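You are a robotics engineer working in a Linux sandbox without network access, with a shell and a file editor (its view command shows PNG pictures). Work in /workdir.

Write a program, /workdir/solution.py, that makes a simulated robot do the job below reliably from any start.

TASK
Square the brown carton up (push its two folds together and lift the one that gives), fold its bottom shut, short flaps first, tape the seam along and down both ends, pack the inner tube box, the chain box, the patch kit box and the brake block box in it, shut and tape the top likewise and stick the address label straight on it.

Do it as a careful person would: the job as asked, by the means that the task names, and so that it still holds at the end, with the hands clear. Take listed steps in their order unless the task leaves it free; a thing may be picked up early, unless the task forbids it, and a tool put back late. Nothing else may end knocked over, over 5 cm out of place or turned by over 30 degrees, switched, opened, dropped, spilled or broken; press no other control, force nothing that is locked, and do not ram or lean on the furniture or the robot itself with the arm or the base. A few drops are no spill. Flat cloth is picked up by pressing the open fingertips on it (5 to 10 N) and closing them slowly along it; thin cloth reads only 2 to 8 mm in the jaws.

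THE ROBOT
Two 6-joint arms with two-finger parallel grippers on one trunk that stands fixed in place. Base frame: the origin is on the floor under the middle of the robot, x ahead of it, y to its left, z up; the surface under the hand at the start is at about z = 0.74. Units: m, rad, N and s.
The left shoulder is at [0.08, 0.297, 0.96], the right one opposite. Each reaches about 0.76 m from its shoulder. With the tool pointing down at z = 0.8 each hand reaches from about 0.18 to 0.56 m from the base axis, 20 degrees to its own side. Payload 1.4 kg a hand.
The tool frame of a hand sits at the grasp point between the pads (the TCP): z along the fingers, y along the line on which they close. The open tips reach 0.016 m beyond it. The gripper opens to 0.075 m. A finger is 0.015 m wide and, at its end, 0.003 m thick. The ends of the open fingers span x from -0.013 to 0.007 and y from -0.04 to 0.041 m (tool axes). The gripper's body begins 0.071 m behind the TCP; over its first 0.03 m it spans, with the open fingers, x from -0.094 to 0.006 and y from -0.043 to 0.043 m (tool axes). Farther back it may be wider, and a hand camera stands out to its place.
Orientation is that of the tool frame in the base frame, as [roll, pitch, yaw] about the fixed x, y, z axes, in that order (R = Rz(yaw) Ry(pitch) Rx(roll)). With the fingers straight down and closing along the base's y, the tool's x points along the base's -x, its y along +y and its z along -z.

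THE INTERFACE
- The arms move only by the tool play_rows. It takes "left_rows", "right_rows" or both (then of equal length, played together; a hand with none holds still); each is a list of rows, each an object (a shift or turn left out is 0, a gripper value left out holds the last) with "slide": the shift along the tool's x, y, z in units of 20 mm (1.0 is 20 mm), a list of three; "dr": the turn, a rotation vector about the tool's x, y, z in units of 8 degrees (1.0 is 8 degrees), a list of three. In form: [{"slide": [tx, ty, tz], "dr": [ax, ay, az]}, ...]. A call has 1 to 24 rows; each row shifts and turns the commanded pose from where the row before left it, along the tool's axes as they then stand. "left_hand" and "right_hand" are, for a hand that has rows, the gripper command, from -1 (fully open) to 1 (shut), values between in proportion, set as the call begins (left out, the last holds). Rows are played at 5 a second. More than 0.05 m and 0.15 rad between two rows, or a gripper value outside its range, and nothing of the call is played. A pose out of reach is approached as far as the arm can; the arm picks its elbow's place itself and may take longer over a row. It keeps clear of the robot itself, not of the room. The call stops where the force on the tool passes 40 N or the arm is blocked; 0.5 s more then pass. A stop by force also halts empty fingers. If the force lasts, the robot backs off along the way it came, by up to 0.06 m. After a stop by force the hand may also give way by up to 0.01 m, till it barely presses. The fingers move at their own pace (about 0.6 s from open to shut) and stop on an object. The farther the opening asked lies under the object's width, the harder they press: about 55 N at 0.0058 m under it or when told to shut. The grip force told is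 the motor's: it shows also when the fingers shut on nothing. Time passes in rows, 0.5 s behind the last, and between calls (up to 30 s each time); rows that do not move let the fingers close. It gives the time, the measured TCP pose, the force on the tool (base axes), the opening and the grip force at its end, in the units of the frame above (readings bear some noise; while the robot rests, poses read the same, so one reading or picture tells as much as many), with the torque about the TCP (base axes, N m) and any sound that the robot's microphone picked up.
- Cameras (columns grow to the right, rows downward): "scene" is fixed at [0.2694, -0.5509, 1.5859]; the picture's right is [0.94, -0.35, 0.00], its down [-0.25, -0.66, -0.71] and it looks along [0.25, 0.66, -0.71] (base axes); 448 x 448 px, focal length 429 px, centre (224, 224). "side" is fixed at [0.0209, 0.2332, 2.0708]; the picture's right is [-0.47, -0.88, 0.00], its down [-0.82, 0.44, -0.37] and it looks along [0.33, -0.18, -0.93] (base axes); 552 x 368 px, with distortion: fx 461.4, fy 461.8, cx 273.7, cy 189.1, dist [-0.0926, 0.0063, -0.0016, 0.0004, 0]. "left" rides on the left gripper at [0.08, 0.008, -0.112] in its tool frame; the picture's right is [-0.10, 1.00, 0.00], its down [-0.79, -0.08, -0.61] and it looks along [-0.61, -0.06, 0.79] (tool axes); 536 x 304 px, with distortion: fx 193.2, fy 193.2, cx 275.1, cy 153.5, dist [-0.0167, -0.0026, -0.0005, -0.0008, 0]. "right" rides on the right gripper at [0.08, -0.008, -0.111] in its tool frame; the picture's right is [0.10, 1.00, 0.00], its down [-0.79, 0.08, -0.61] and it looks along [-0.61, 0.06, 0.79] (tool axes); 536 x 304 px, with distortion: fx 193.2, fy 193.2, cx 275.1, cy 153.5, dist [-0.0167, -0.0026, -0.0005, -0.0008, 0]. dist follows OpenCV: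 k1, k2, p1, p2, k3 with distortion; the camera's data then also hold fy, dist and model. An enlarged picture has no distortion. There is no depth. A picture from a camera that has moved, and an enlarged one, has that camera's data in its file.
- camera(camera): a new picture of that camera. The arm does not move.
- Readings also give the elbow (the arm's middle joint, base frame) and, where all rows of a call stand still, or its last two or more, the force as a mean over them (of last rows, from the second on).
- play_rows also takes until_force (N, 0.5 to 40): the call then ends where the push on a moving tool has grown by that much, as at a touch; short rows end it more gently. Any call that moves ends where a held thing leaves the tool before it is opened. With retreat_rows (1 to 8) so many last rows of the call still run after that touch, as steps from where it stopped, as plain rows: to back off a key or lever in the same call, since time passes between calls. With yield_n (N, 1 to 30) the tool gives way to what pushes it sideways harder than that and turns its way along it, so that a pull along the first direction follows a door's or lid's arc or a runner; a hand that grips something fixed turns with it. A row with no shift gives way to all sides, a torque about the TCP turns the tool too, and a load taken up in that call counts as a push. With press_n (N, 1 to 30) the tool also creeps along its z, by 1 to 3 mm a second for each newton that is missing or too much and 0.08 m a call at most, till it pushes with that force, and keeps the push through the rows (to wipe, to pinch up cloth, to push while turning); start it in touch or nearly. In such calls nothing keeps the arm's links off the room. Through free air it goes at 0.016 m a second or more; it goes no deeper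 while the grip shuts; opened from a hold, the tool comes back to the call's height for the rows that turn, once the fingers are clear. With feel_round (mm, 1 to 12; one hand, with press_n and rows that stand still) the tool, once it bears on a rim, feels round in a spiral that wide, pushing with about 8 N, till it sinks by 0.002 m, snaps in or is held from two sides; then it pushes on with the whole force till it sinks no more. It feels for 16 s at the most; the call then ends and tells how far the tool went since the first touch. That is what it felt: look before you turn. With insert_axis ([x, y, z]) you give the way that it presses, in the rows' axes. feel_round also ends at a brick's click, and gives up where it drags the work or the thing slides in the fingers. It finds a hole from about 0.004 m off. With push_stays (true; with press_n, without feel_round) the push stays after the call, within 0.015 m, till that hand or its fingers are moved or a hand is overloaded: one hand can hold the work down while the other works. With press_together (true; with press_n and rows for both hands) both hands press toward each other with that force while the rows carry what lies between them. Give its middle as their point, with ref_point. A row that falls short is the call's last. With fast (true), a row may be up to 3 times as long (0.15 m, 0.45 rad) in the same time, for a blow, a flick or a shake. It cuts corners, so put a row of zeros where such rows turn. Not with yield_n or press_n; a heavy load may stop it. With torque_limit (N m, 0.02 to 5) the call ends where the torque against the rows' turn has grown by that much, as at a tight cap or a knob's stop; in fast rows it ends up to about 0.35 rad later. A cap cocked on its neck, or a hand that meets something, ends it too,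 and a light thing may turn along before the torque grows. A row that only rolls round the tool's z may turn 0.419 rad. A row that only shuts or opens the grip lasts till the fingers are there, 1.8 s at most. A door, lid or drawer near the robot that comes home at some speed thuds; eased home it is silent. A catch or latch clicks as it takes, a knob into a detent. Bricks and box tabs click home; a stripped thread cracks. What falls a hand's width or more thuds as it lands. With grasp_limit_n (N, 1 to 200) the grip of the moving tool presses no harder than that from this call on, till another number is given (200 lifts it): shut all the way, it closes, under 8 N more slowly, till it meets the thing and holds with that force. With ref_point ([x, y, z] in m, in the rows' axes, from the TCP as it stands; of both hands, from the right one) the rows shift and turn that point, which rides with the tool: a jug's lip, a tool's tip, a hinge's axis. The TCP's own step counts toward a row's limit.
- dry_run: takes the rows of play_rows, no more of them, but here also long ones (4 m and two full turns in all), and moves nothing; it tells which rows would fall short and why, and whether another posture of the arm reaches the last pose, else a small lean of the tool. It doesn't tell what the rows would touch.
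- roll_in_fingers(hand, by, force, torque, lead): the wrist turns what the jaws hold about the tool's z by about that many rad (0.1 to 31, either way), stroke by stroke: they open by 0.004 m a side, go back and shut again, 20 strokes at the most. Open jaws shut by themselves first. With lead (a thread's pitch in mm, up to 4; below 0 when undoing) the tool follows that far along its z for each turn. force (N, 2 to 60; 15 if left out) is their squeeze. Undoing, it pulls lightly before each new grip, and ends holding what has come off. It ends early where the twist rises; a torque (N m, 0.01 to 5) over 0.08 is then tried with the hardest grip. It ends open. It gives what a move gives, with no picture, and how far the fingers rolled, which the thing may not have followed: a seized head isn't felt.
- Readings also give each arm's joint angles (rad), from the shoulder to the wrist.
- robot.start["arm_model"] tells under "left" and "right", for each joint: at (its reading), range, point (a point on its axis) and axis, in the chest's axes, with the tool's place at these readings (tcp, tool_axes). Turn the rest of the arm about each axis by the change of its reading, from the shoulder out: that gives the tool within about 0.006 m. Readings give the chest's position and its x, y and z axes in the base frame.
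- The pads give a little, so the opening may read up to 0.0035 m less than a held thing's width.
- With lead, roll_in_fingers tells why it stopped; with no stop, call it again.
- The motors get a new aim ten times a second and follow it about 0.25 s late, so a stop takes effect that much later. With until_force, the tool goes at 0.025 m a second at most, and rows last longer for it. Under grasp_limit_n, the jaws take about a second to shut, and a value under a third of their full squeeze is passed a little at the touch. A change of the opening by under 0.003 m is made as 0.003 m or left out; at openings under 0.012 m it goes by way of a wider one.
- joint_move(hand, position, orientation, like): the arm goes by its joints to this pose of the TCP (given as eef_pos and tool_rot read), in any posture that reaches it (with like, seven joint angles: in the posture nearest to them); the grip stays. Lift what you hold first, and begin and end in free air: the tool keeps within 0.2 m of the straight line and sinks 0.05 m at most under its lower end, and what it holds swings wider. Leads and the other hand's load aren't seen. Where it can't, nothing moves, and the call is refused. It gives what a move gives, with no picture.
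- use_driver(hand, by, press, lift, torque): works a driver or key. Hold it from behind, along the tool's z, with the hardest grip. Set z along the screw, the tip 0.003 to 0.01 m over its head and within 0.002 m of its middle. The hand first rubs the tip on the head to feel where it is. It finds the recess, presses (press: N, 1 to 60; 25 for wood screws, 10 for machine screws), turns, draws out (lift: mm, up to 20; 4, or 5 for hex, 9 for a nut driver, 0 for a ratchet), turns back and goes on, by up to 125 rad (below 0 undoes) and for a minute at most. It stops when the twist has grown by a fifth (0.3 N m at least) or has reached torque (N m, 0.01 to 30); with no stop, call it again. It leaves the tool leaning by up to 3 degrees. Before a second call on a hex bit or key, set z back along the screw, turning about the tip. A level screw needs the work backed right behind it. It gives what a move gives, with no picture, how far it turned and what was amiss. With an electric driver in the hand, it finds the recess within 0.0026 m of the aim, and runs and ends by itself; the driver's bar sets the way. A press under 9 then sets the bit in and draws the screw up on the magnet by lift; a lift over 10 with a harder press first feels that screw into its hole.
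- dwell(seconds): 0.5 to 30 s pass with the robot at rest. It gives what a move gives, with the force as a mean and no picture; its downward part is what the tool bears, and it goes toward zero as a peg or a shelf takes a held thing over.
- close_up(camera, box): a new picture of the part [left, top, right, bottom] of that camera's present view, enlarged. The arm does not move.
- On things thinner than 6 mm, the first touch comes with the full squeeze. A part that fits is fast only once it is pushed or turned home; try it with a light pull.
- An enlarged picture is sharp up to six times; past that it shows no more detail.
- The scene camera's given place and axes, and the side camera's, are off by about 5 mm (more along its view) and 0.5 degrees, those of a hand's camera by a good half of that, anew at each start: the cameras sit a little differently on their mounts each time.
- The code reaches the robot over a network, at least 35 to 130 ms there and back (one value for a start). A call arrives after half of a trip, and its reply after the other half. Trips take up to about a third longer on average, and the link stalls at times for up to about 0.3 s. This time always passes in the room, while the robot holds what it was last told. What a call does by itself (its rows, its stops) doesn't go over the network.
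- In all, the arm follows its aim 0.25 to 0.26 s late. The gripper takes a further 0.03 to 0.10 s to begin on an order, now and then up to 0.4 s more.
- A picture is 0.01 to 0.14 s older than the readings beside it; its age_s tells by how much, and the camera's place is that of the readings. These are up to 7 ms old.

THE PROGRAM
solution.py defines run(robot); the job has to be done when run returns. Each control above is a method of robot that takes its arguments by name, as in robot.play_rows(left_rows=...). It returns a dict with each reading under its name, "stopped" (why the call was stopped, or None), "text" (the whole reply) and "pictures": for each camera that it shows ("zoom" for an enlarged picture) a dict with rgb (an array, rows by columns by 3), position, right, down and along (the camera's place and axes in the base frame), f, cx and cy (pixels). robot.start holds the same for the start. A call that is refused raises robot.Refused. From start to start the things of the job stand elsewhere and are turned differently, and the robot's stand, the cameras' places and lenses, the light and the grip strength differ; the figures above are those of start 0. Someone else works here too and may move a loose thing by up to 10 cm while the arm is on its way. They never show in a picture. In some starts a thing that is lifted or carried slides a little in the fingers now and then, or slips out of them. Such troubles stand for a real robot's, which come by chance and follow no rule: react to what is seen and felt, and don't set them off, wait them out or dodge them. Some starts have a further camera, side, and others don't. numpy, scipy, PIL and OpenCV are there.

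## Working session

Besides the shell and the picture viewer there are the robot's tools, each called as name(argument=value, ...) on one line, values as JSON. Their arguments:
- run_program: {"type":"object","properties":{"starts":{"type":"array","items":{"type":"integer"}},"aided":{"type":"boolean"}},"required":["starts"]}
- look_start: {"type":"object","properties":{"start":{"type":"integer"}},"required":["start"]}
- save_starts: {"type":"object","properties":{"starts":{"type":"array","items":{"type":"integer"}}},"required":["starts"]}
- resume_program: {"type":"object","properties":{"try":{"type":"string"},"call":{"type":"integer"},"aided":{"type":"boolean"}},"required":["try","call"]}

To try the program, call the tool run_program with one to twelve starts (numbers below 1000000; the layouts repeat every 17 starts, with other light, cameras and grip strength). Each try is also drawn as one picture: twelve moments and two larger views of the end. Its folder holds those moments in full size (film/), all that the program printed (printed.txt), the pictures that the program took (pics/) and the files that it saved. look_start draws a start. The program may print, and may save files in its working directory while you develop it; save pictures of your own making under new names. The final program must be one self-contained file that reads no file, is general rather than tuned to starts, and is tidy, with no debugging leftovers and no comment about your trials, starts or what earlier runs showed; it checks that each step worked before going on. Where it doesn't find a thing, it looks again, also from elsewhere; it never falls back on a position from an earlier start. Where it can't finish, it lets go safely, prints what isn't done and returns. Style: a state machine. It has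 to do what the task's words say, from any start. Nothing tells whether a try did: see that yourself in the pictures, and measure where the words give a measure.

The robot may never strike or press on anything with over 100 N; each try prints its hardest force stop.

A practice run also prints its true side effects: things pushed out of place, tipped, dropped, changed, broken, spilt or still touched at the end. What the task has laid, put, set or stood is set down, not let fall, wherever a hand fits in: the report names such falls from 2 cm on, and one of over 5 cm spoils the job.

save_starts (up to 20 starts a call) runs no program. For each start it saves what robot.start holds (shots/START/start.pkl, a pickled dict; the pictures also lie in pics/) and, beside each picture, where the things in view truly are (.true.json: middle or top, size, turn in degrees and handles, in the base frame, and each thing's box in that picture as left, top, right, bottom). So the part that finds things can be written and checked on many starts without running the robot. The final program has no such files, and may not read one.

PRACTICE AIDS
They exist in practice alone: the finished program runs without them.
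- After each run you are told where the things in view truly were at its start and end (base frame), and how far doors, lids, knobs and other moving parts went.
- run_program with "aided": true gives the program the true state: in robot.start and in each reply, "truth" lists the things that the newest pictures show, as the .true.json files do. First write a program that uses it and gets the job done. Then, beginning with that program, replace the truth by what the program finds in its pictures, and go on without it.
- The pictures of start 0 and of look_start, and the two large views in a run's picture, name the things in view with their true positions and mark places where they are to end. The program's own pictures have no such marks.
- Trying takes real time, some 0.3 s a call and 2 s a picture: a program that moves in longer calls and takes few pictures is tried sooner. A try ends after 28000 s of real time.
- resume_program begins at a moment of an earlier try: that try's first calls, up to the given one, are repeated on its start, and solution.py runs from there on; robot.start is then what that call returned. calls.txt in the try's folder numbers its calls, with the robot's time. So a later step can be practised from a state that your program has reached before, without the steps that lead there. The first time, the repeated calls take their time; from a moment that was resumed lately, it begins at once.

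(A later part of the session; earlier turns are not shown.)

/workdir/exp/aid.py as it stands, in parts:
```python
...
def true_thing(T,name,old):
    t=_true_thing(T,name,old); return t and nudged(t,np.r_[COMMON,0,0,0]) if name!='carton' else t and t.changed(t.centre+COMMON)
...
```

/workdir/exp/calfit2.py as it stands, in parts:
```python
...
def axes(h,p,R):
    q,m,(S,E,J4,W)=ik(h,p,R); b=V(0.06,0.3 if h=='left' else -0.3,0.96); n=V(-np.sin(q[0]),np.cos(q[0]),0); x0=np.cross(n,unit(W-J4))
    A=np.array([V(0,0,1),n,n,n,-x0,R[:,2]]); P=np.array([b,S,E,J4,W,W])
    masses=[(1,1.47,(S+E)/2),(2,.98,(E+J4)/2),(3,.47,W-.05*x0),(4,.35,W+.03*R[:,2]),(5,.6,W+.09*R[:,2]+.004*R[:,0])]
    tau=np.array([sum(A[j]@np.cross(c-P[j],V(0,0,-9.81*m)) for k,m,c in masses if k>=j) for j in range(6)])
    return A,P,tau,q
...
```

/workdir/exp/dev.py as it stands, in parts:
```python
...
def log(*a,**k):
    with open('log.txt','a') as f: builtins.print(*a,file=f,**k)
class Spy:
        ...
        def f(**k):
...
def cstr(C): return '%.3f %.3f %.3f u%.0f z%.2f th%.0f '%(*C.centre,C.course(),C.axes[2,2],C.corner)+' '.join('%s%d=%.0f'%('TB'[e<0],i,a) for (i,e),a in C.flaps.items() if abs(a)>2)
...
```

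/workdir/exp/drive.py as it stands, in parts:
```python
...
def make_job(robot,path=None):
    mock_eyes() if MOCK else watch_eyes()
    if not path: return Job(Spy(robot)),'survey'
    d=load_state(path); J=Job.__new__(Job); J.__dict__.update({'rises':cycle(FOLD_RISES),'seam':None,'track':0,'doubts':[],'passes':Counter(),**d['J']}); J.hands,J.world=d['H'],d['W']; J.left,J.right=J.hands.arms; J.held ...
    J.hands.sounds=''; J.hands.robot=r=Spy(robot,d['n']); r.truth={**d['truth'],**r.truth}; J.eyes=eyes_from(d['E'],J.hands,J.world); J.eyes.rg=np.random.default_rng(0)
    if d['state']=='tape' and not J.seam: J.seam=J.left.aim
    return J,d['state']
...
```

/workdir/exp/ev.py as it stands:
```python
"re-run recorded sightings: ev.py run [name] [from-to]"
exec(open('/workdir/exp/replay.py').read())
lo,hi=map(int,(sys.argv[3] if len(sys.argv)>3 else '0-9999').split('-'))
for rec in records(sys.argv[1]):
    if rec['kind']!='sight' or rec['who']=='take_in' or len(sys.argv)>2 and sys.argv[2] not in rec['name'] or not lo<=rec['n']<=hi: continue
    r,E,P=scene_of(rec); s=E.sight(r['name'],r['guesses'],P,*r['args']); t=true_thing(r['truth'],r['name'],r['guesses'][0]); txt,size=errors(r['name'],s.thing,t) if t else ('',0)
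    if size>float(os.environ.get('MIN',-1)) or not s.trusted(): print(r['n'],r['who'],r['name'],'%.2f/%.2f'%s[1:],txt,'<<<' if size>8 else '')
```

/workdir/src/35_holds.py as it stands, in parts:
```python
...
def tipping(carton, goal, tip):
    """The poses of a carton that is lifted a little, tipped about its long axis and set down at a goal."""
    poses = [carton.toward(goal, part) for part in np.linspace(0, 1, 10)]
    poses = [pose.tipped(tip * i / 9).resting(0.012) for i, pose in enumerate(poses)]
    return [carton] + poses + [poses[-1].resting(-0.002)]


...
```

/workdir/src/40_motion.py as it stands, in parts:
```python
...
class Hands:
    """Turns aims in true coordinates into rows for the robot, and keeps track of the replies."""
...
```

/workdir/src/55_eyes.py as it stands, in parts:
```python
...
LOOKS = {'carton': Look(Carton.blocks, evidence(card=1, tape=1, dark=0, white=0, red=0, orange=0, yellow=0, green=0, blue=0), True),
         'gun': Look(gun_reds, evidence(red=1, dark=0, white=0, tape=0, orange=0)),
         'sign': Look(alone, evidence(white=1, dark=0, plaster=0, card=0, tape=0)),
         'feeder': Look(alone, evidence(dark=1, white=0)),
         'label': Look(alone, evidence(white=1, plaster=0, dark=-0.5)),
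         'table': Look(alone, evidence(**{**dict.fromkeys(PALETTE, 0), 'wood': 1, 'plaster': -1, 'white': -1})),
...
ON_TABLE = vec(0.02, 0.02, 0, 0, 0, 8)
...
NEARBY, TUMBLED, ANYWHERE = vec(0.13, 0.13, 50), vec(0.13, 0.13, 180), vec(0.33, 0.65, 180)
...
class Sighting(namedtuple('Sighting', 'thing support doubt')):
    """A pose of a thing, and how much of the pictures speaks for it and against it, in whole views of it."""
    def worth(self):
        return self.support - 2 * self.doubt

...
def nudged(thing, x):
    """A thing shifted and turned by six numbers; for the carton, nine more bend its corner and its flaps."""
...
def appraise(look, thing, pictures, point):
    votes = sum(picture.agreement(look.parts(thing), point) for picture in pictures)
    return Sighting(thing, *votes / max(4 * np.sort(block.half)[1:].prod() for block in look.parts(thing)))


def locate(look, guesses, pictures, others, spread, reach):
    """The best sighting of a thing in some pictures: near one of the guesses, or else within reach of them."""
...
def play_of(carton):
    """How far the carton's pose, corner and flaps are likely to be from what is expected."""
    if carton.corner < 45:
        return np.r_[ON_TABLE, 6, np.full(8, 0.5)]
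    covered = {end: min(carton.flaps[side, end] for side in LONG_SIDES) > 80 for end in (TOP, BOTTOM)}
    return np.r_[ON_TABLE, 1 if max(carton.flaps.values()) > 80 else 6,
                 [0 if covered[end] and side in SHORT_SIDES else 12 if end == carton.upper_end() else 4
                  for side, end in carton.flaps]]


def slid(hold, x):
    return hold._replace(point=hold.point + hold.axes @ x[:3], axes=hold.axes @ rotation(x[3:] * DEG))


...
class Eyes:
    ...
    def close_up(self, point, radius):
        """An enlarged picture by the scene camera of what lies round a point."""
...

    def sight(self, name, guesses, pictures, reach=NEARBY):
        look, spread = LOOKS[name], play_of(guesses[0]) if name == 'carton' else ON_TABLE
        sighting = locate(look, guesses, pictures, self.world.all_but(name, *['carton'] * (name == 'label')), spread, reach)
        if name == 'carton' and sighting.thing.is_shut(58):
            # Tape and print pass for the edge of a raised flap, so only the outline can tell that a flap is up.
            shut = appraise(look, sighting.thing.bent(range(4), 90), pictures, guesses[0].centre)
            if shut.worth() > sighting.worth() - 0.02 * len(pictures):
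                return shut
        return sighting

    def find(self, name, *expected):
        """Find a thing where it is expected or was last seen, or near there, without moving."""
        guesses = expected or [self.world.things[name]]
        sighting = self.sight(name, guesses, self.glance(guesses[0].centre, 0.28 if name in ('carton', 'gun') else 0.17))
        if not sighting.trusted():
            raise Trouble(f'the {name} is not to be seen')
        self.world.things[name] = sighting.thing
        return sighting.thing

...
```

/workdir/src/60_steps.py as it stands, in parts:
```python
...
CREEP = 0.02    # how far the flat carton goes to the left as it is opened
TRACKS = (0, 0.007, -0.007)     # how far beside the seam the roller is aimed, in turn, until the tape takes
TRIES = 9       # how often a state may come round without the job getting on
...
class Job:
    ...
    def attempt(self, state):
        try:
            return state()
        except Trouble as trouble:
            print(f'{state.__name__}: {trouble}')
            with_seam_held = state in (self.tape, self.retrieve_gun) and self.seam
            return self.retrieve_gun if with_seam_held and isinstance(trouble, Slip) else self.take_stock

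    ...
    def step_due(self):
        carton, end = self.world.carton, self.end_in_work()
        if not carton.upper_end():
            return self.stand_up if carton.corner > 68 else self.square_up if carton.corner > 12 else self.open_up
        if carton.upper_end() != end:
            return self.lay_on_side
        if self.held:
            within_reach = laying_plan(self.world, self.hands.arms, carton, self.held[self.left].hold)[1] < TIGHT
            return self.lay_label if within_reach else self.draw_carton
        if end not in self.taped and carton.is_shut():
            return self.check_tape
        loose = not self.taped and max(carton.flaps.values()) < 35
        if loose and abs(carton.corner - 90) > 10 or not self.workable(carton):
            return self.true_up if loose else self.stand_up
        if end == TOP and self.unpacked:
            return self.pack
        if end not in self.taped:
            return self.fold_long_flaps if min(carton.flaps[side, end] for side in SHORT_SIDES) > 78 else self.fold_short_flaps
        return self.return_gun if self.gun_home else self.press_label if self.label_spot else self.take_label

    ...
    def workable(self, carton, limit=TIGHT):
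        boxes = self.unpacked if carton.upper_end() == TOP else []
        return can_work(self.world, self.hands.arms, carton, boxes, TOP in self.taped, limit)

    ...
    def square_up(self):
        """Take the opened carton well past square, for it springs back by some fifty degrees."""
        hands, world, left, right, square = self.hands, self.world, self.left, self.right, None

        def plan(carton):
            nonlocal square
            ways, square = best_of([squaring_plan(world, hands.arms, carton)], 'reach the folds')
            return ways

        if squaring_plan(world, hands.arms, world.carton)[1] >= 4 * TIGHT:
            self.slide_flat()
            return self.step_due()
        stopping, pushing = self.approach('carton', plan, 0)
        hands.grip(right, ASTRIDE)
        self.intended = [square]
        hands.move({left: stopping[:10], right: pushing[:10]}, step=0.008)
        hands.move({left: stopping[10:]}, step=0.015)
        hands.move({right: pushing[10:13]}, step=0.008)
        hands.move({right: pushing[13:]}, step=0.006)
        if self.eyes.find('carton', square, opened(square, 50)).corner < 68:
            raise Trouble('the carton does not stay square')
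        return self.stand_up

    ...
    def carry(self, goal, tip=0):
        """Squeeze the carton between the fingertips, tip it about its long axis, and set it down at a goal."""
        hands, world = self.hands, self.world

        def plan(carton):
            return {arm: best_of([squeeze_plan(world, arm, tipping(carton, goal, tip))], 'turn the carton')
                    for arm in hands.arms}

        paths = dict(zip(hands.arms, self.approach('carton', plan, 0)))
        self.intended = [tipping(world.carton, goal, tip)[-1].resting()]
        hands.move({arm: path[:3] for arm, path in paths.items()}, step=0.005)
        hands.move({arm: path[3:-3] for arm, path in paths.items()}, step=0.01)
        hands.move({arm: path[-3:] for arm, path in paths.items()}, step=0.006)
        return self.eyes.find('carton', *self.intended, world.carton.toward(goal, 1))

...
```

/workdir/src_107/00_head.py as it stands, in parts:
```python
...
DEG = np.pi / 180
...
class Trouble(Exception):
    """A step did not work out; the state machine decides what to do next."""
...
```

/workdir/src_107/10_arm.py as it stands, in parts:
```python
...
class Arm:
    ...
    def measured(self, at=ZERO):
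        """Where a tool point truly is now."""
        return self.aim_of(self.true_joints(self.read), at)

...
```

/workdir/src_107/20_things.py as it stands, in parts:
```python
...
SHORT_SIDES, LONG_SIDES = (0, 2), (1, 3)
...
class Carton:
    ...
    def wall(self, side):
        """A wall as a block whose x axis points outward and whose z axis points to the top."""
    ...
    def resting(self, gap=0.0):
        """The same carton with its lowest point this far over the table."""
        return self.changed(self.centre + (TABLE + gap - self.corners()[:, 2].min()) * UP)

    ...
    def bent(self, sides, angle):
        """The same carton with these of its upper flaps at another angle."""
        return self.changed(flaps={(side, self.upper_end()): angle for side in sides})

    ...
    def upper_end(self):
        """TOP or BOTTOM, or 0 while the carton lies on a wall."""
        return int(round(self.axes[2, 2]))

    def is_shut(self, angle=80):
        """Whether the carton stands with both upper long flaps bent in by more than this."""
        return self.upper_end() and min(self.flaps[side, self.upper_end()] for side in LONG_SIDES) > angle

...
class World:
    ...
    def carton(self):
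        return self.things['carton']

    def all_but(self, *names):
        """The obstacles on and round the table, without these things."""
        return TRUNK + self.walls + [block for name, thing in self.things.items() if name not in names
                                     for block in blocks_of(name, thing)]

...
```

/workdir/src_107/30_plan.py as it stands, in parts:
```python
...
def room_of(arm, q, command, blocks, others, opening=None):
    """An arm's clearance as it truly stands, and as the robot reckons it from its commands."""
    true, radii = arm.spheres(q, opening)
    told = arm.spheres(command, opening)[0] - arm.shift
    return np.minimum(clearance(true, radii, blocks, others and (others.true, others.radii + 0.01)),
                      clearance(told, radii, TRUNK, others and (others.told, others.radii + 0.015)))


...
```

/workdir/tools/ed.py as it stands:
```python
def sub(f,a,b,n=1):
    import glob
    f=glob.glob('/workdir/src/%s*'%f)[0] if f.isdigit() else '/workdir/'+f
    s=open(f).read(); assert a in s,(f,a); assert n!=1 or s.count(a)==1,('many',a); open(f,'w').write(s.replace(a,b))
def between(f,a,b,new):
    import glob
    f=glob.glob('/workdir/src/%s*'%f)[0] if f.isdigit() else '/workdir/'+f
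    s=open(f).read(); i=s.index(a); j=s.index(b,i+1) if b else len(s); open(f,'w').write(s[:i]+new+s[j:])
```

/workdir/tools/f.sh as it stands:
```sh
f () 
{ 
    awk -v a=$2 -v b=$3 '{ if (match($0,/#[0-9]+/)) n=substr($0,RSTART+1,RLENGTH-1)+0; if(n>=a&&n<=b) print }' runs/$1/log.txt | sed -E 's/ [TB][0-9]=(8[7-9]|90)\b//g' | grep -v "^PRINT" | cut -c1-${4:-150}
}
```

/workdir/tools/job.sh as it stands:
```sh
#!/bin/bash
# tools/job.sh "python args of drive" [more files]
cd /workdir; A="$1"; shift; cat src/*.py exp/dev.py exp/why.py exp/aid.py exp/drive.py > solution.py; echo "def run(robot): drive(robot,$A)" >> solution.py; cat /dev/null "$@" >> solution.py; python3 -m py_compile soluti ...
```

View /workdir/view/a.png

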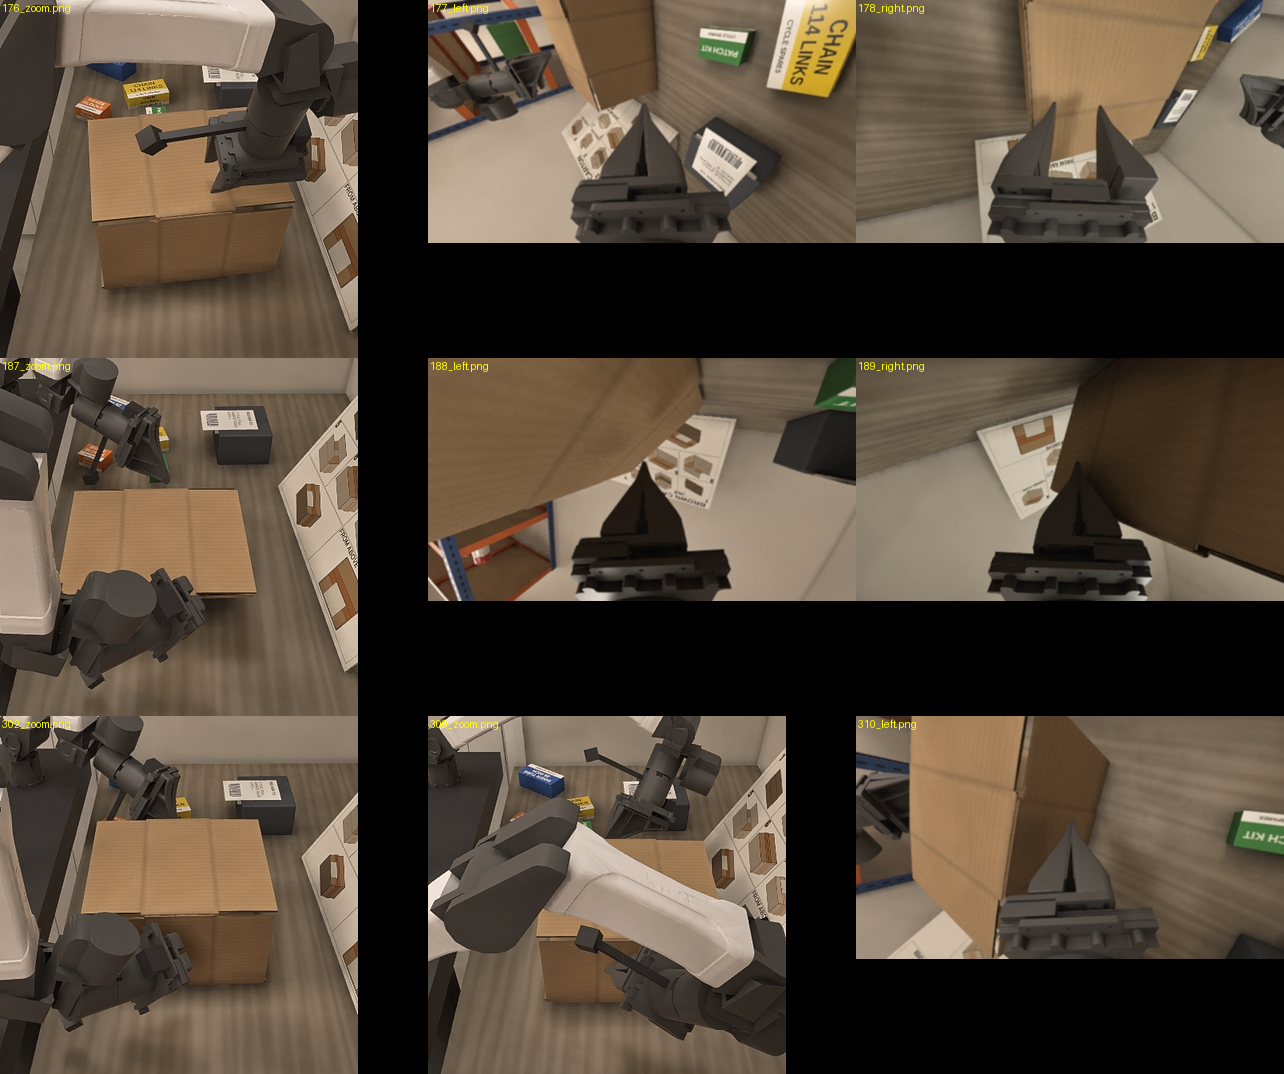

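```bash
cd /workdir; cd tools; python3 - <<'EOF'
from ed import *
sub('55',"""                 [0 if covered[end] and side in SHORT_SIDES else 12 if end == carton.upper_end() else 4
                  for side, end in carton.flaps]]""","""                 [0 if covered[end] and side in SHORT_SIDES or carton.wall(side).axes[2, 0] < -0.95
                  else 12 if end == carton.upper_end() else 4 for side, end in carton.flaps]]""")
EOF
cd ..; cat > /tmp/x.py <<'EOF'
def run(robot):
    J,_=make_job(robot,'/workdir/runs/107_start104/state150.pkl'); H,W,left,right=J.hands,J.world,J.left,J.right
    note=Hands.note
    def _note(s,r):
        note(s,r); J.eyes.close_up(W.carton.centre,.3); log('#%d'%H.robot.n,[f.name for f in traceback.extract_stack()[-4:-2]],cstr(true_thing(H.robot.now,'carton',W.carton)),left.measured().point,right.measured().point)
    Hands.note=_note; fr=find_route
    def _fr(arm,a,b,B,o):
        r=fr(arm,a,b,B,o); Q=[a]+r
        for u,v in zip(Q,Q[1:]):
            q=u+(v-u)*np.linspace(0,1,12)[:,None]; log(' route',arm.name,(u/DEG).round(),(v/DEG).round(),(room_of(arm,q,q-arm.offset,B,o)*1e3).round())
        return r
    globals()['find_route']=_fr
    J.attempt(J.stand_up)
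EOF
tools/job.sh "None" /tmp/x.py
```

```text
(no output)
```

resume_program(try="107_start104", call=150, aided=true)

```text
start 104: the program ran to its end; ended at 313 s after 41 calls; force stops 0; side effects: spares carton back is still touched; picture: runs/109_start104/film.png
truly, at the start (base frame, m): brown carton middle [0.331, 0.069, 0.742], turned -80.0 degrees; inner tube box middle [0.252, 0.461, 0.761], turned 144.0 degrees; brown carton inside top [0.287, 0.061, 0.823], turned -80.0 degrees; chain box middle [0.337, 0.337, 0.755], turned 15.0 degrees; patch kit box middle [0.362, 0.244, 0.752], turned -83.0 degrees; brake block box middle [0.231, 0.276, 0.755], turned -29.0 degrees; address label middle [0.513, 0.328, 0.815], turned -89.0 degrees; brown carton front bottom flap middle [0.241, 0.052, 0.742], turned to 0.0 degrees (shut 90.0, open 0.0); brown carton back bottom flap middle [0.269, -0.105, 0.751], turned to 0.0 degrees (shut 90.0, open 0.0); brown carton left bottom flap middle [0.239, 0.082, 0.748], turned to 0.0 degrees (shut 90.0, open 0.0); brown carton back wall middle [0.359, -0.089, 0.751], turned to 178.0 degrees (shut 90.0, open 0.0); brown carton left wall middle [0.325, 0.098, 0.748], turned to 2.0 degrees (shut 90.0, open 0.0); brown carton right bottom flap middle [0.279, -0.134, 0.745], turned to -0.0 degrees (shut 90.0, open 0.0); brown carton right wall middle [0.365, -0.119, 0.745], turned to 2.0 degrees (shut 90.0, open 0.0); brown carton front top flap middle [0.42, 0.085, 0.742], turned to 0.0 degrees (shut 90.0, open 0.0); brown carton left top flap middle [0.411, 0.114, 0.748], turned to 0.0 degrees (shut 90.0, open 0.0)
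truly, at the end (base frame, m): brown carton middle [0.38, 0.099, 0.742], turned -92.0 degrees; inner tube box middle [0.252, 0.461, 0.761], turned 144.0 degrees; brown carton inside top [0.336, 0.101, 0.823], turned -92.0 degrees; chain box middle [0.337, 0.337, 0.755], turned 15.0 degrees; patch kit box middle [0.362, 0.247, 0.752], turned -87.0 degrees; brake block box middle [0.231, 0.276, 0.755], turned -29.0 degrees; address label middle [0.513, 0.328, 0.815], turned -89.0 degrees; brown carton back wall middle [0.377, -0.013, 0.86], turned to 134.5 degrees (shut 90.0, open 0.0); brown carton back top flap middle [0.468, -0.015, 0.859], turned to 1.5 degrees (shut 90.0, open 0.0); brown carton left wall middle [0.382, 0.155, 0.802], turned to 45.5 degrees (shut 90.0, open 0.0); brown carton left top flap middle [0.469, 0.152, 0.802], turned to 0.0 degrees (shut 90.0, open 0.0); brown carton front top flap middle [0.471, 0.097, 0.742], turned to 0.7 degrees (shut 90.0, open 0.0); brown carton back bottom flap middle [0.286, -0.01, 0.86], turned to 0.2 degrees (shut 90.0, open 0.0); brown carton left bottom flap middle [0.294, 0.157, 0.802], turned to 0.1 degrees (shut 90.0, open 0.0); brown carton right wall middle [0.376, -0.068, 0.799], turned to 45.5 degrees (shut 90.0, open 0.0); brown carton right top flap middle [0.463, -0.07, 0.8], turned to 0.6 degrees (shut 90.0, open 0.0)
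truly, parts that move: brown carton front bottom flap turns from 90 (shut) to 0 (open) degrees: 0 at the start, 0 to 1.2 on the way, 1.2 at the end; brown carton back bottom flap turns from 90 (shut) to 0 (open) degrees: 0 at the start, 0 to 0.2 on the way, 0.2 at the end; brown carton left bottom flap turns from 90 (shut) to 0 (open) degrees: 0 at the start, 0 to 0.1 on the way, 0.1 at the end; brown carton back wall turns from 90 (shut) to 0 (open) degrees: 178 at the start, 45 to 178 on the way, 134.5 at the end; brown carton left wall turns from 90 (shut) to 0 (open) degrees: 2 at the start, 2 to 135 on the way, 45.5 at the end; brown carton right bottom flap turns from 90 (shut) to 0 (open) degrees: -0 at the start, -0.1 to -0 on the way, -0.1 at the end; brown carton right wall turns from 90 (shut) to 0 (open) degrees: 2 at the start, 2 to 135 on the way, 45.5 at the end; brown carton front top flap turns from 90 (shut) to 0 (open) degrees: 0 at the start, 0 to 1 on the way, 0.7 at the end
stand_up: the carton does not stand as it should
```

```bash
cd /workdir; head -22 runs/109*/log.txt | cut -c1-200; sed -n 1,94p src/30_plan.py
```

```text
 route left [ 18.  26. 101.  65. -51.  16.] [-35.  20. 165. -75.   8. -18.] [64. 76. 54. 37. 32. 22. 24. 27. 32. 31. 30. 27.]
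#152 ['approach', 'travel'] 0.396 -0.037 0.823 u98 z-0.00 th83 T3=-2 B3=-3 [0.395 0.139 0.786] [ 0.438 -0.124  0.945]
#154 ['approach', 'travel'] 0.396 -0.037 0.823 u98 z-0.00 th83 T3=-2 B3=-3 [0.367 0.111 0.828] [ 0.438 -0.124  0.945]
#156 ['travel', 'grip'] 0.396 -0.037 0.823 u98 z-0.00 th83 T3=-2 B3=-3 [0.37  0.111 0.831] [ 0.438 -0.125  0.946]
 route right [16. 38. 65. 74. 24.  8.] [ 7. 28. 91. 26. 10. -2.] [34. 26. 20. 15. 13. 14. 18. 25. 34. 44. 52. 61.]
 route right [ 7. 28. 91. 26. 10. -2.] [  1.  25. 161. -73.  39.  11.] [61. 55. 49. 45. 44. 43. 43. 43. 41. 37. 34. 29.]
#158 ['approach', 'travel'] 0.364 -0.028 0.805 u91 z0.00 th50 B3=-3 [0.37  0.111 0.832] [ 0.405 -0.19   0.832]
#160 ['approach', 'settle'] 0.364 -0.028 0.805 u90 z0.00 th50 B3=-3 [0.369 0.109 0.832] [ 0.405 -0.188  0.836]
#162 ['approach', 'settle'] 0.364 -0.028 0.805 u90 z0.00 th50 B3=-3 [0.368 0.109 0.83 ] [ 0.409 -0.188  0.835]
#164 ['approach', 'settle'] 0.364 -0.028 0.805 u90 z0.00 th50 B3=-3 [0.367 0.112 0.829] [ 0.405 -0.189  0.832]
#167 carry carton 0.364 -0.028 0.805 u90 z0.00 th50  | off 23 slr 6.84/1.34 1s +44 -0 +22 yaw+2.7 th+31 T0-4 B2+5 T3-3 B3-5 <<<<62
 route left [-35.  20. 165. -75.   8. -18.] [-27.  19. 162. -70.  -3. -13.] [19. 20. 21. 22. 23. 24. 25. 26. 27. 28. 30. 31.]
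#169 ['approach', 'travel'] 0.364 -0.028 0.806 u90 z-0.00 th50 B3=-3 [0.395 0.124 0.836] [ 0.404 -0.189  0.831]
 route right [  1.  25. 161. -73.  39.  11.] [  5.  24. 161. -71.  36.   0.] [33. 32. 31. 30. 29. 28. 27. 26. 26. 25. 24. 23.]
#171 ['approach', 'travel'] 0.364 -0.024 0.808 u91 z-0.00 th54 B3=-3 [0.392 0.123 0.834] [ 0.4   -0.178  0.823]
#173 ['approach', 'settle'] 0.364 -0.024 0.808 u91 z0.00 th54 B3=-3 [0.389 0.123 0.833] [ 0.402 -0.18   0.824]
#175 ['approach', 'settle'] 0.364 -0.024 0.809 u90 z-0.00 th54 B3=-3 [0.392 0.121 0.836] [ 0.402 -0.179  0.824]
#177 ['approach', 'settle'] 0.364 -0.023 0.809 u90 z-0.00 th54 B3=-3 [0.39  0.121 0.834] [ 0.402 -0.179  0.824]
#180 carry carton 0.364 -0.024 0.809 u90 z0.00 th54 B3=-3 | off 10 slr 8.07/1.24 1s +46 +0 +18 yaw-0.2 th+24 B0-3 B2+5 T3-3 <<<<50
#182 ['stand_up', 'carry'] 0.366 -0.017 0.820 u89 z0.00 th72 B3=-3 [0.405 0.098 0.842] [ 0.398 -0.143  0.83 ]
#184 ['stand_up', 'carry'] 0.381 -0.017 0.820 u81 z0.00 th72 T3=-2 B3=-3 [0.415 0.04  0.922] [ 0.388 -0.173  0.926]
#186 ['stand_up', 'carry'] 0.375 -0.018 0.815 u82 z0.00 th64 T3=-2 B3=-3 [0.419 0.024 0.905] [ 0.394 -0.182  0.909]
# ---------------------------------------------------------------- posture planning

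def clearance(centres, radii, blocks, others=None):
    """The least gap, less each block's margin, from a stack of sphere sets to blocks and other spheres."""
    least = np.full(centres.shape[:-2], 1.0)
    flat = centres.reshape(-1, 3).astype(np.float32)
    for block in blocks:
        outside = np.abs((flat - np.float32(block.centre)) @ np.float32(block.axes)) - np.float32(block.half)
        x, y, z = outside.T
        gap = np.sqrt(np.maximum(x, 0) ** 2 + np.maximum(y, 0) ** 2 + np.maximum(z, 0) ** 2)
        gap += np.minimum(np.maximum(np.maximum(x, y), z), 0)
        least = np.minimum(least, (gap.reshape(centres.shape[:-1]) - radii).min(-1) - block.margin)
    if others is not None:
        places, sizes = np.float32(others[0]), np.float32(others[1])
        square = dot(flat, flat)[:, None] - 2 * flat @ places.T + dot(places, places)
        gap = (np.sqrt(np.maximum(square, 0)) - sizes).min(-1)
        least = np.minimum(least, (gap.reshape(centres.shape[:-1]) - radii).min(-1))
    return least


def room_of(arm, q, command, blocks, others, opening=None):
    """An arm's clearance as it truly stands, and as the robot reckons it from its commands."""
    true, radii = arm.spheres(q, opening)
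    told = arm.spheres(command, opening)[0] - arm.shift
    return np.minimum(clearance(true, radii, blocks, others and (others.true, others.radii + 0.01)),
                      clearance(told, radii, TRUNK, others and (others.told, others.radii + 0.015)))


def all_attitudes():
    """Tool frames spread over every direction from straight down to a little over level."""
    frames = []
    for lean in range(0, 106, 15):
        count = max(1, round(24 * np.sin(lean * DEG)))
        toward, roll = grid(np.arange(count) * 360 / count, np.arange(0, 360, 20))
        frames.append(turn(UP, toward) @ turn(LEFT, -lean) @ turn(UP, roll) @ DOWN)
    return np.concatenate(frames)


ATTITUDES = all_attitudes()
STEEP = ATTITUDES[ATTITUDES[:, 2, 2] < -0.85]
TIGHT = 50.0    # a plan that costs this much leaves no room for error, and is only taken for want of a better one
UNFIT = 5000.0  # one that costs this much breaks a joint stop or runs into something

Sweep = namedtuple('Sweep', 'true told radii')
Stage = namedtuple('Stage', 'aims blocks cost others', defaults=(0.0, None))
Stage.__doc__ = 'One waypoint: a stack of aims to choose from, the obstacles then, and a cost for each aim.'


def touch_aims(point, direction, attitudes=ATTITUDES, force=0.0):
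    """Aims that put the leading corner of the shut fingertips on a point, pushing along a direction."""
    corner = TIP_CORNERS[np.argmax(direction @ attitudes @ TIP_CORNERS.T, -1)]
    return Aim(point, attitudes, corner, force * direction)


def placed(aims, frame):
    """Aims that are given in a thing's own frame, in the base frame."""
    return Aim(frame.centre + aims.point @ frame.axes.T, frame.axes @ aims.axes, aims.at, aims.force @ frame.axes.T)


def carried(aim, old, new):
    """An aim that has gone along with a thing from its old pose to its new one."""
    return placed(Aim((aim.point - old.centre) @ old.axes, old.axes.T @ aim.axes, aim.at, aim.force @ old.axes), new)


def pick(aims, index):
    count = max(len(aims.axes) if aims.axes.ndim == 3 else 1, len(np.atleast_2d(aims.point)))
    return Aim(*(np.broadcast_to(part, (count,) + shape)[index]
                 for part, shape in zip(aims, ((3,), (3, 3), (3,), (3,)))))


def stack(aims):
    return Aim(*map(np.array, zip(*aims)))


def sweep_of(arm, q, command, opening=None):
    (true, radii), (told, _) = arm.spheres(q, opening), arm.spheres(command, opening)
    return Sweep(true.reshape(-1, 3), told.reshape(-1, 3) - arm.shift, np.resize(radii, true.size // 3))


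def swept(arm, aims, opening=None):
    """The spheres of an arm at all these aims together."""
    return sweep_of(arm, arm.solve(stack(aims)), arm.command_for(stack(aims)), opening)


def posture_costs(arm, stage, opening=None):
    """The joints for each aim of a stage, and a cost that grows near stops and obstacles."""
    q, command = np.atleast_2d(arm.solve(stage.aims), arm.command_for(stage.aims))
    slack = joint_slack(command)
    cost = 15 * np.maximum(0.3 - slack, 0) ** 2 + TIGHT * (slack < 0.03) + UNFIT * (slack < 0) + stage.cost
    worth = np.argsort(cost)[:max(20, np.sum(cost < UNFIT))]
    gap = np.full(len(q), -0.05)
    gap[worth] = room_of(arm, q[worth], command[worth], stage.blocks, stage.others, opening)
    return q, cost + 4000 * np.maximum(0.015 - gap, 0) ** 2 + TIGHT * (gap < 0) + UNFIT * (gap < -0.006)
```

```bash
cd /workdir; cd tools; python3 - <<'EOF'
from ed import *
between('55',"    def sight(self","    def find(self",'''    def sight(self, name, guesses, pictures, reach=NEARBY):
        others = self.world.all_but(name, *['carton'] * (name == 'label'))
        if name == 'carton':
            return locate_carton(guesses, pictures, others, reach)
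        return locate(LOOKS[name], guesses, pictures, others, ON_TABLE, reach)

''')
sub('55',"def slid(hold, x):",'''def locate_carton(guesses, pictures, others, reach):
    look, spread = LOOKS['carton'], play_of(guesses[0])
    sighting = locate(look, guesses, pictures, others, spread, reach)
    if sighting.doubt > 0.1 * sighting.support and guesses[0].is_loose() and guesses[0].corner > 45:
        askew = [nudged(guesses[0], np.r_[np.zeros(6), change]) for change in (-30, 25)]
        sighting = max(sighting, locate(look, askew, pictures, others, spread, reach), key=Sighting.worth)
    if sighting.thing.is_shut(58):
        # Tape and print pass for the edge of a raised flap, so only the outline can tell that a flap is up.
        shut = appraise(look, sighting.thing.bent(range(4), 90), pictures, guesses[0].centre)
        if shut.worth() > sighting.worth() - 0.02 * len(pictures) * guesses[0].is_shut():
            return shut
    return sighting


def slid(hold, x):''')
sub('20',"    def is_shut(self",'''    def is_loose(self):
        """Whether no flap is bent in far enough to keep the walls square."""
        return max(self.flaps.values()) < 35

    def is_shut(self''')
sub('60',"""        loose = not self.taped and max(carton.flaps.values()) < 35
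        if loose and abs(carton.corner - 90) > 10 or not self.workable(carton):
            return self.true_up if loose else self.stand_up""","""        if carton.is_loose() and abs(carton.corner - 90) > 10 or not self.workable(carton):
            return self.true_up if carton.is_loose() else self.stand_up""")
sub('60',"""        self.intended = [tipping(world.carton, goal, tip)[-1].resting()]""","""        if world.carton.corner < SQUARE:
            raise Trouble('the carton has not stayed square')
        self.intended = [tipping(world.carton, goal, tip)[-1].resting()]""")
sub('60',"carton.corner > 68 else","carton.corner > SQUARE else")
sub('60',".corner < 68:",".corner < SQUARE:")
sub('60',"TRACKS = (","SQUARE = 68     # the corner angle from which the carton can be stood up\nTRACKS = (")
EOF
cd ..; OMP_NUM_THREADS=1 python3 exp/ev.py 107_start104 carton 150-275;  source tools/f.sh; f 107_start104 590 720 150 | grep -v "felt\| gun \[\|held gun"| sed -E 's/ z1.00//; s/ cpu=[0-9]+//'; grep -n "<<<<[0-9][0-9]" runs/107_start10[47]/log.txt | grep -v "carry carton" | cut -c10-170 | sed -E 's/ [TB][0-9]=[-0-9]+//g'
```

```text
150 square_up carton 7.22/0.07 -0 -1 +1 yaw-0.3 th-1 T0-5 T1+3 B2+5 
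160 carry carton 6.35/0.13 +1 -1 +2 yaw-0.2 th-2 B2+5 T3-3 B3-4 
168 carry carton 7.32/0.35 +30 +1 +2 yaw-0.6 th-3 T2+5 B2+6 T3-3 <<<
176 carry carton 7.48/0.55 +52 +2 +2 yaw-1.4 th-3 T0-3 T2+5 B2+3 T3-4 <<<
184 carry carton 7.33/0.84 +65 +11 +9 yaw+4.8 th+6 T0-3 B0-6 T2+6 T3-5 <<<
204 take_stock carton 20.40/0.22 +0 -3 +3 yaw+0.1 th-1 T0+4 T1+3 T2-5 
248 square_up carton 6.04/0.10 +1 -5 +7 yaw-0.1 th-2 T0+5 T1+5 T3-7 B3-6 <<<
258 square_up carton 7.44/0.21 +1 -3 +8 yaw-0.5 th-1 T1+7 B1+6 <<<
267 carry carton 7.68/0.37 -0 -9 +11 yaw+0.6 th-3 T1+5 B1+5 T2+4 B3-9 <<<
274 carry carton 5.09/0.55 -18 -11 +14 yaw-1.2 th-1 B0-12 T1+4 B1+7 T2+4 B2+3 B3-8 <<<
#594 held chain box slid [ 3.  0. -2.] [-0.1  0.1  0.3] -0 -4 +3 yaw-1.0 tilt+0.1 | +1 -2 +1 yaw-0.8 tilt+0.0 |
#610 put_down chain box [0.281 0.122 0.755] -120 | off 2 sl 1.17/0.04 0s +1 -0 +0 yaw-0.3 
=== #610 pack t=1033 
#616 take_box chain box [0.239 0.032 0.755] -116 | off 106 sr 1.05/0.12 0s +1 -0 +0 yaw+2.5 
#622 take_box chain box [0.239 0.032 0.755] -118 | off 3 sl 0.70/0.26 0s +1 +0 +0 yaw+0.8 
#628 held chain box slid [-1.  1.  0.] [-0.  -0.2 -0. ] +2 +0 -2 yaw+0.1 tilt-0.6 | +2 -1 -1 yaw+0.1 tilt-0.6 |
#645 put_down chain box [0.363 0.118 0.755] -151 | off 5 sl 0.09/0.15 0s +1 -1 +0 yaw-1.1 
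TROUBLE the chain box is not to be seen #645 ['pack:2462', 'put_down:2018', 'find:1793']
l [0.362 0.121 0.83 ] err [ 1  1 -1] dq [-0.2 -1.2  0.8  0.1 -0.5  0.1] F [-0.1 -0.4  0.8] w 0.0749
r [ 0.282 -0.31   1.186] err [-6 -3 -1] dq [ 1.4  0.7 -0.7  0.4 -0.7  0.6] F [ 0.5  0.6 -0.8] w 0.0746
=== #645 take_stock t=1088 
#663 take_stock carton 0.396 -0.089 0.792 u85 th91 | off 10 lslr 16.30/1.07 3s -0 +0 +0 yaw+0.2 th-0  
#663 take_stock chain box [0.364 0.12  0.755] -150 | off 4 lslr 1.21/0.08 1s +2 +1 +0 yaw-0.4 
#663 take_stock patch kit box [0.356 0.247 0.752] -81 | off 5 lslr 1.08/0.08 1s -1 +1 +0 yaw+1.9 
#663 take_stock brake block box [0.225 0.283 0.755] -28 | off 5 lslr 1.30/0.31 1s -1 +5 +0 yaw+1.1 
=== #663 lay_gun_ready t=1137 
=== #693 pack t=1171 
#701 take_box chain box [0.363 0.122 0.755] -151 | off 2 sr 0.82/0.02 0s +1 +3 +0 yaw-0.6 
#711 pack carton 0.396 -0.089 0.792 u85 th91 | off 1 slr 3.35/0.10 1s -0 +1 +0 yaw+0.3 th-0 T2-3 
#714 held chain box slid [-1. -2.  2.] [-0.2  0.3 -0.1] +5 +3 -2 yaw-0.2 tilt-0.7 | +2 +1 -1 yaw-0.4 tilt-0.6 |
start104/log.txt:15:#126 squeeze_folds carton 0.401 -0.049 0.765 u97 z0.00 th15  | off 19 slr 5.47/0.18 2s -1 -1 +7 yaw+0.3 th-7  <<<<14
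start104/log.txt:33:#204 take_stock chain box [0.33  0.348 0.755] 15 | off 6 lslr 2.25/0.42 0s -2 +9 +0 yaw-0.5 <<<<10
start104/log.txt:52:#293 take_stock carton 0.431 -0.081 0.823 u90 z0.00 th86 | off 20 lslr 23.13/0.92 3s -1 -12 +14 yaw-0.1 th-2 T0+6 B0
start104/log.txt:55:#293 take_stock chain box [0.329 0.354 0.755] -166 | off 320 lslr 1.61/0.46 1s -3 +15 +0 yaw-0.6 <<<<16
start104/log.txt:68:#355 fold_short_flaps carton 0.400 -0.070 0.871 u84 z-1.00 th92 | off 6 slr 4.84/0.14 1s +1 -1 -1 yaw+0.5 th-1 B1-9 B
start104/log.txt:69:#365 fold_short_flaps carton 0.399 -0.070 0.871 u84 z-1.00 th92 | off 1 slr 7.57/0.11 0s +2 -2 -1 yaw-0.1 th+0 T1+11 B1-5 
start104/log.txt:119:#573 pack inner tube box [ 0.401 -0.131  0.768] 84 | off 16 sl 0.38/0.19 0s +8 -4 +0 yaw-1.2 <<<<11
start104/log.txt:153:#737 pack chain box [0.407 0.003 0.762] -97 | off 35 sr 0.80/0.06 0s +4 +31 +0 yaw-2.4 <<<<35
start104/log.txt:222:#1062 take_label label [0.531 0.318 0.815] 2 | off 31 slr 0.00/0.36 0s +107 -11 -49 yaw+1.9 <<<<121
start107/log.txt:3:#48 take_in chain box [0.318 0.285 0.755] 27 | off 398 slrl 4.53/0.91 2s -6 +3 +0 yaw+2.4 <<<<10
start107/log.txt:4:#48 take_in brake block box [0.463 0.219 0.755] -113 | off 470 slrl 4.21/0.45 2s -6 +6 +0 yaw+1.0 <<<<10
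start107/log.txt:5:#48 take_in chain box [0.318 0.285 0.755] 27 | off 0 slrl 5.58/1.52 2s -6 +3 +0 yaw+2.3 <<<<10
start107/log.txt:6:#48 take_in brake block box [0.463 0.219 0.755] -113 | off 0 slrl 6.87/0.60 2s -6 +6 +0 yaw+1.0 <<<<10
start107/log.txt:7:#48 take_in label [0.577 0.244 0.815] 150 | off 287 slrl 4.48/0.05 2s -8 +5 +0 yaw+0.1 <<<<10
start107/log.txt:18:#121 squeeze_folds carton 0.387 -0.171 0.765 u90 z0.00 th15  | off 20 slr 6.83/0.09 1s -2 +1 +8 yaw+1.9 th-6  <<<<11
start107/log.txt:93:#362 take_stock chain box [0.318 0.287 0.755] 26 | off 4 lslr 1.44/0.34 1s -6 +5 +0 yaw+1.3 <<<<10
start107/log.txt:94:#362 take_stock patch kit box [0.44  0.125 0.752] -44 | off 5 lslr 1.79/0.26 0s -6 +3 +0 yaw-2.5 <<<<10
start107/log.txt:95:#362 take_stock brake block box [0.463 0.22  0.755] -113 | off 1 lslr 3.07/0.56 1s -6 +7 +0 yaw+1.2 <<<<11
start107/log.txt:124:#519 pack chain box [0.406 0.012 0.762] -95 | off 32 sr 0.45/0.09 0s +2 +41 +0 yaw+0.2 <<<<41
start107/log.txt:131:#565 pack patch kit box [ 0.393 -0.141  0.801] -87 | off 16 sl 0.33/0.00 0s -4 -1 +0 yaw+7.0 <<<<15
start107/log.txt:192:#855 take_label label [0.576 0.261 0.815] -25 | off 29 slr 0.10/0.59 0s +84 -31 -25 yaw+4.9 <<<<100
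```

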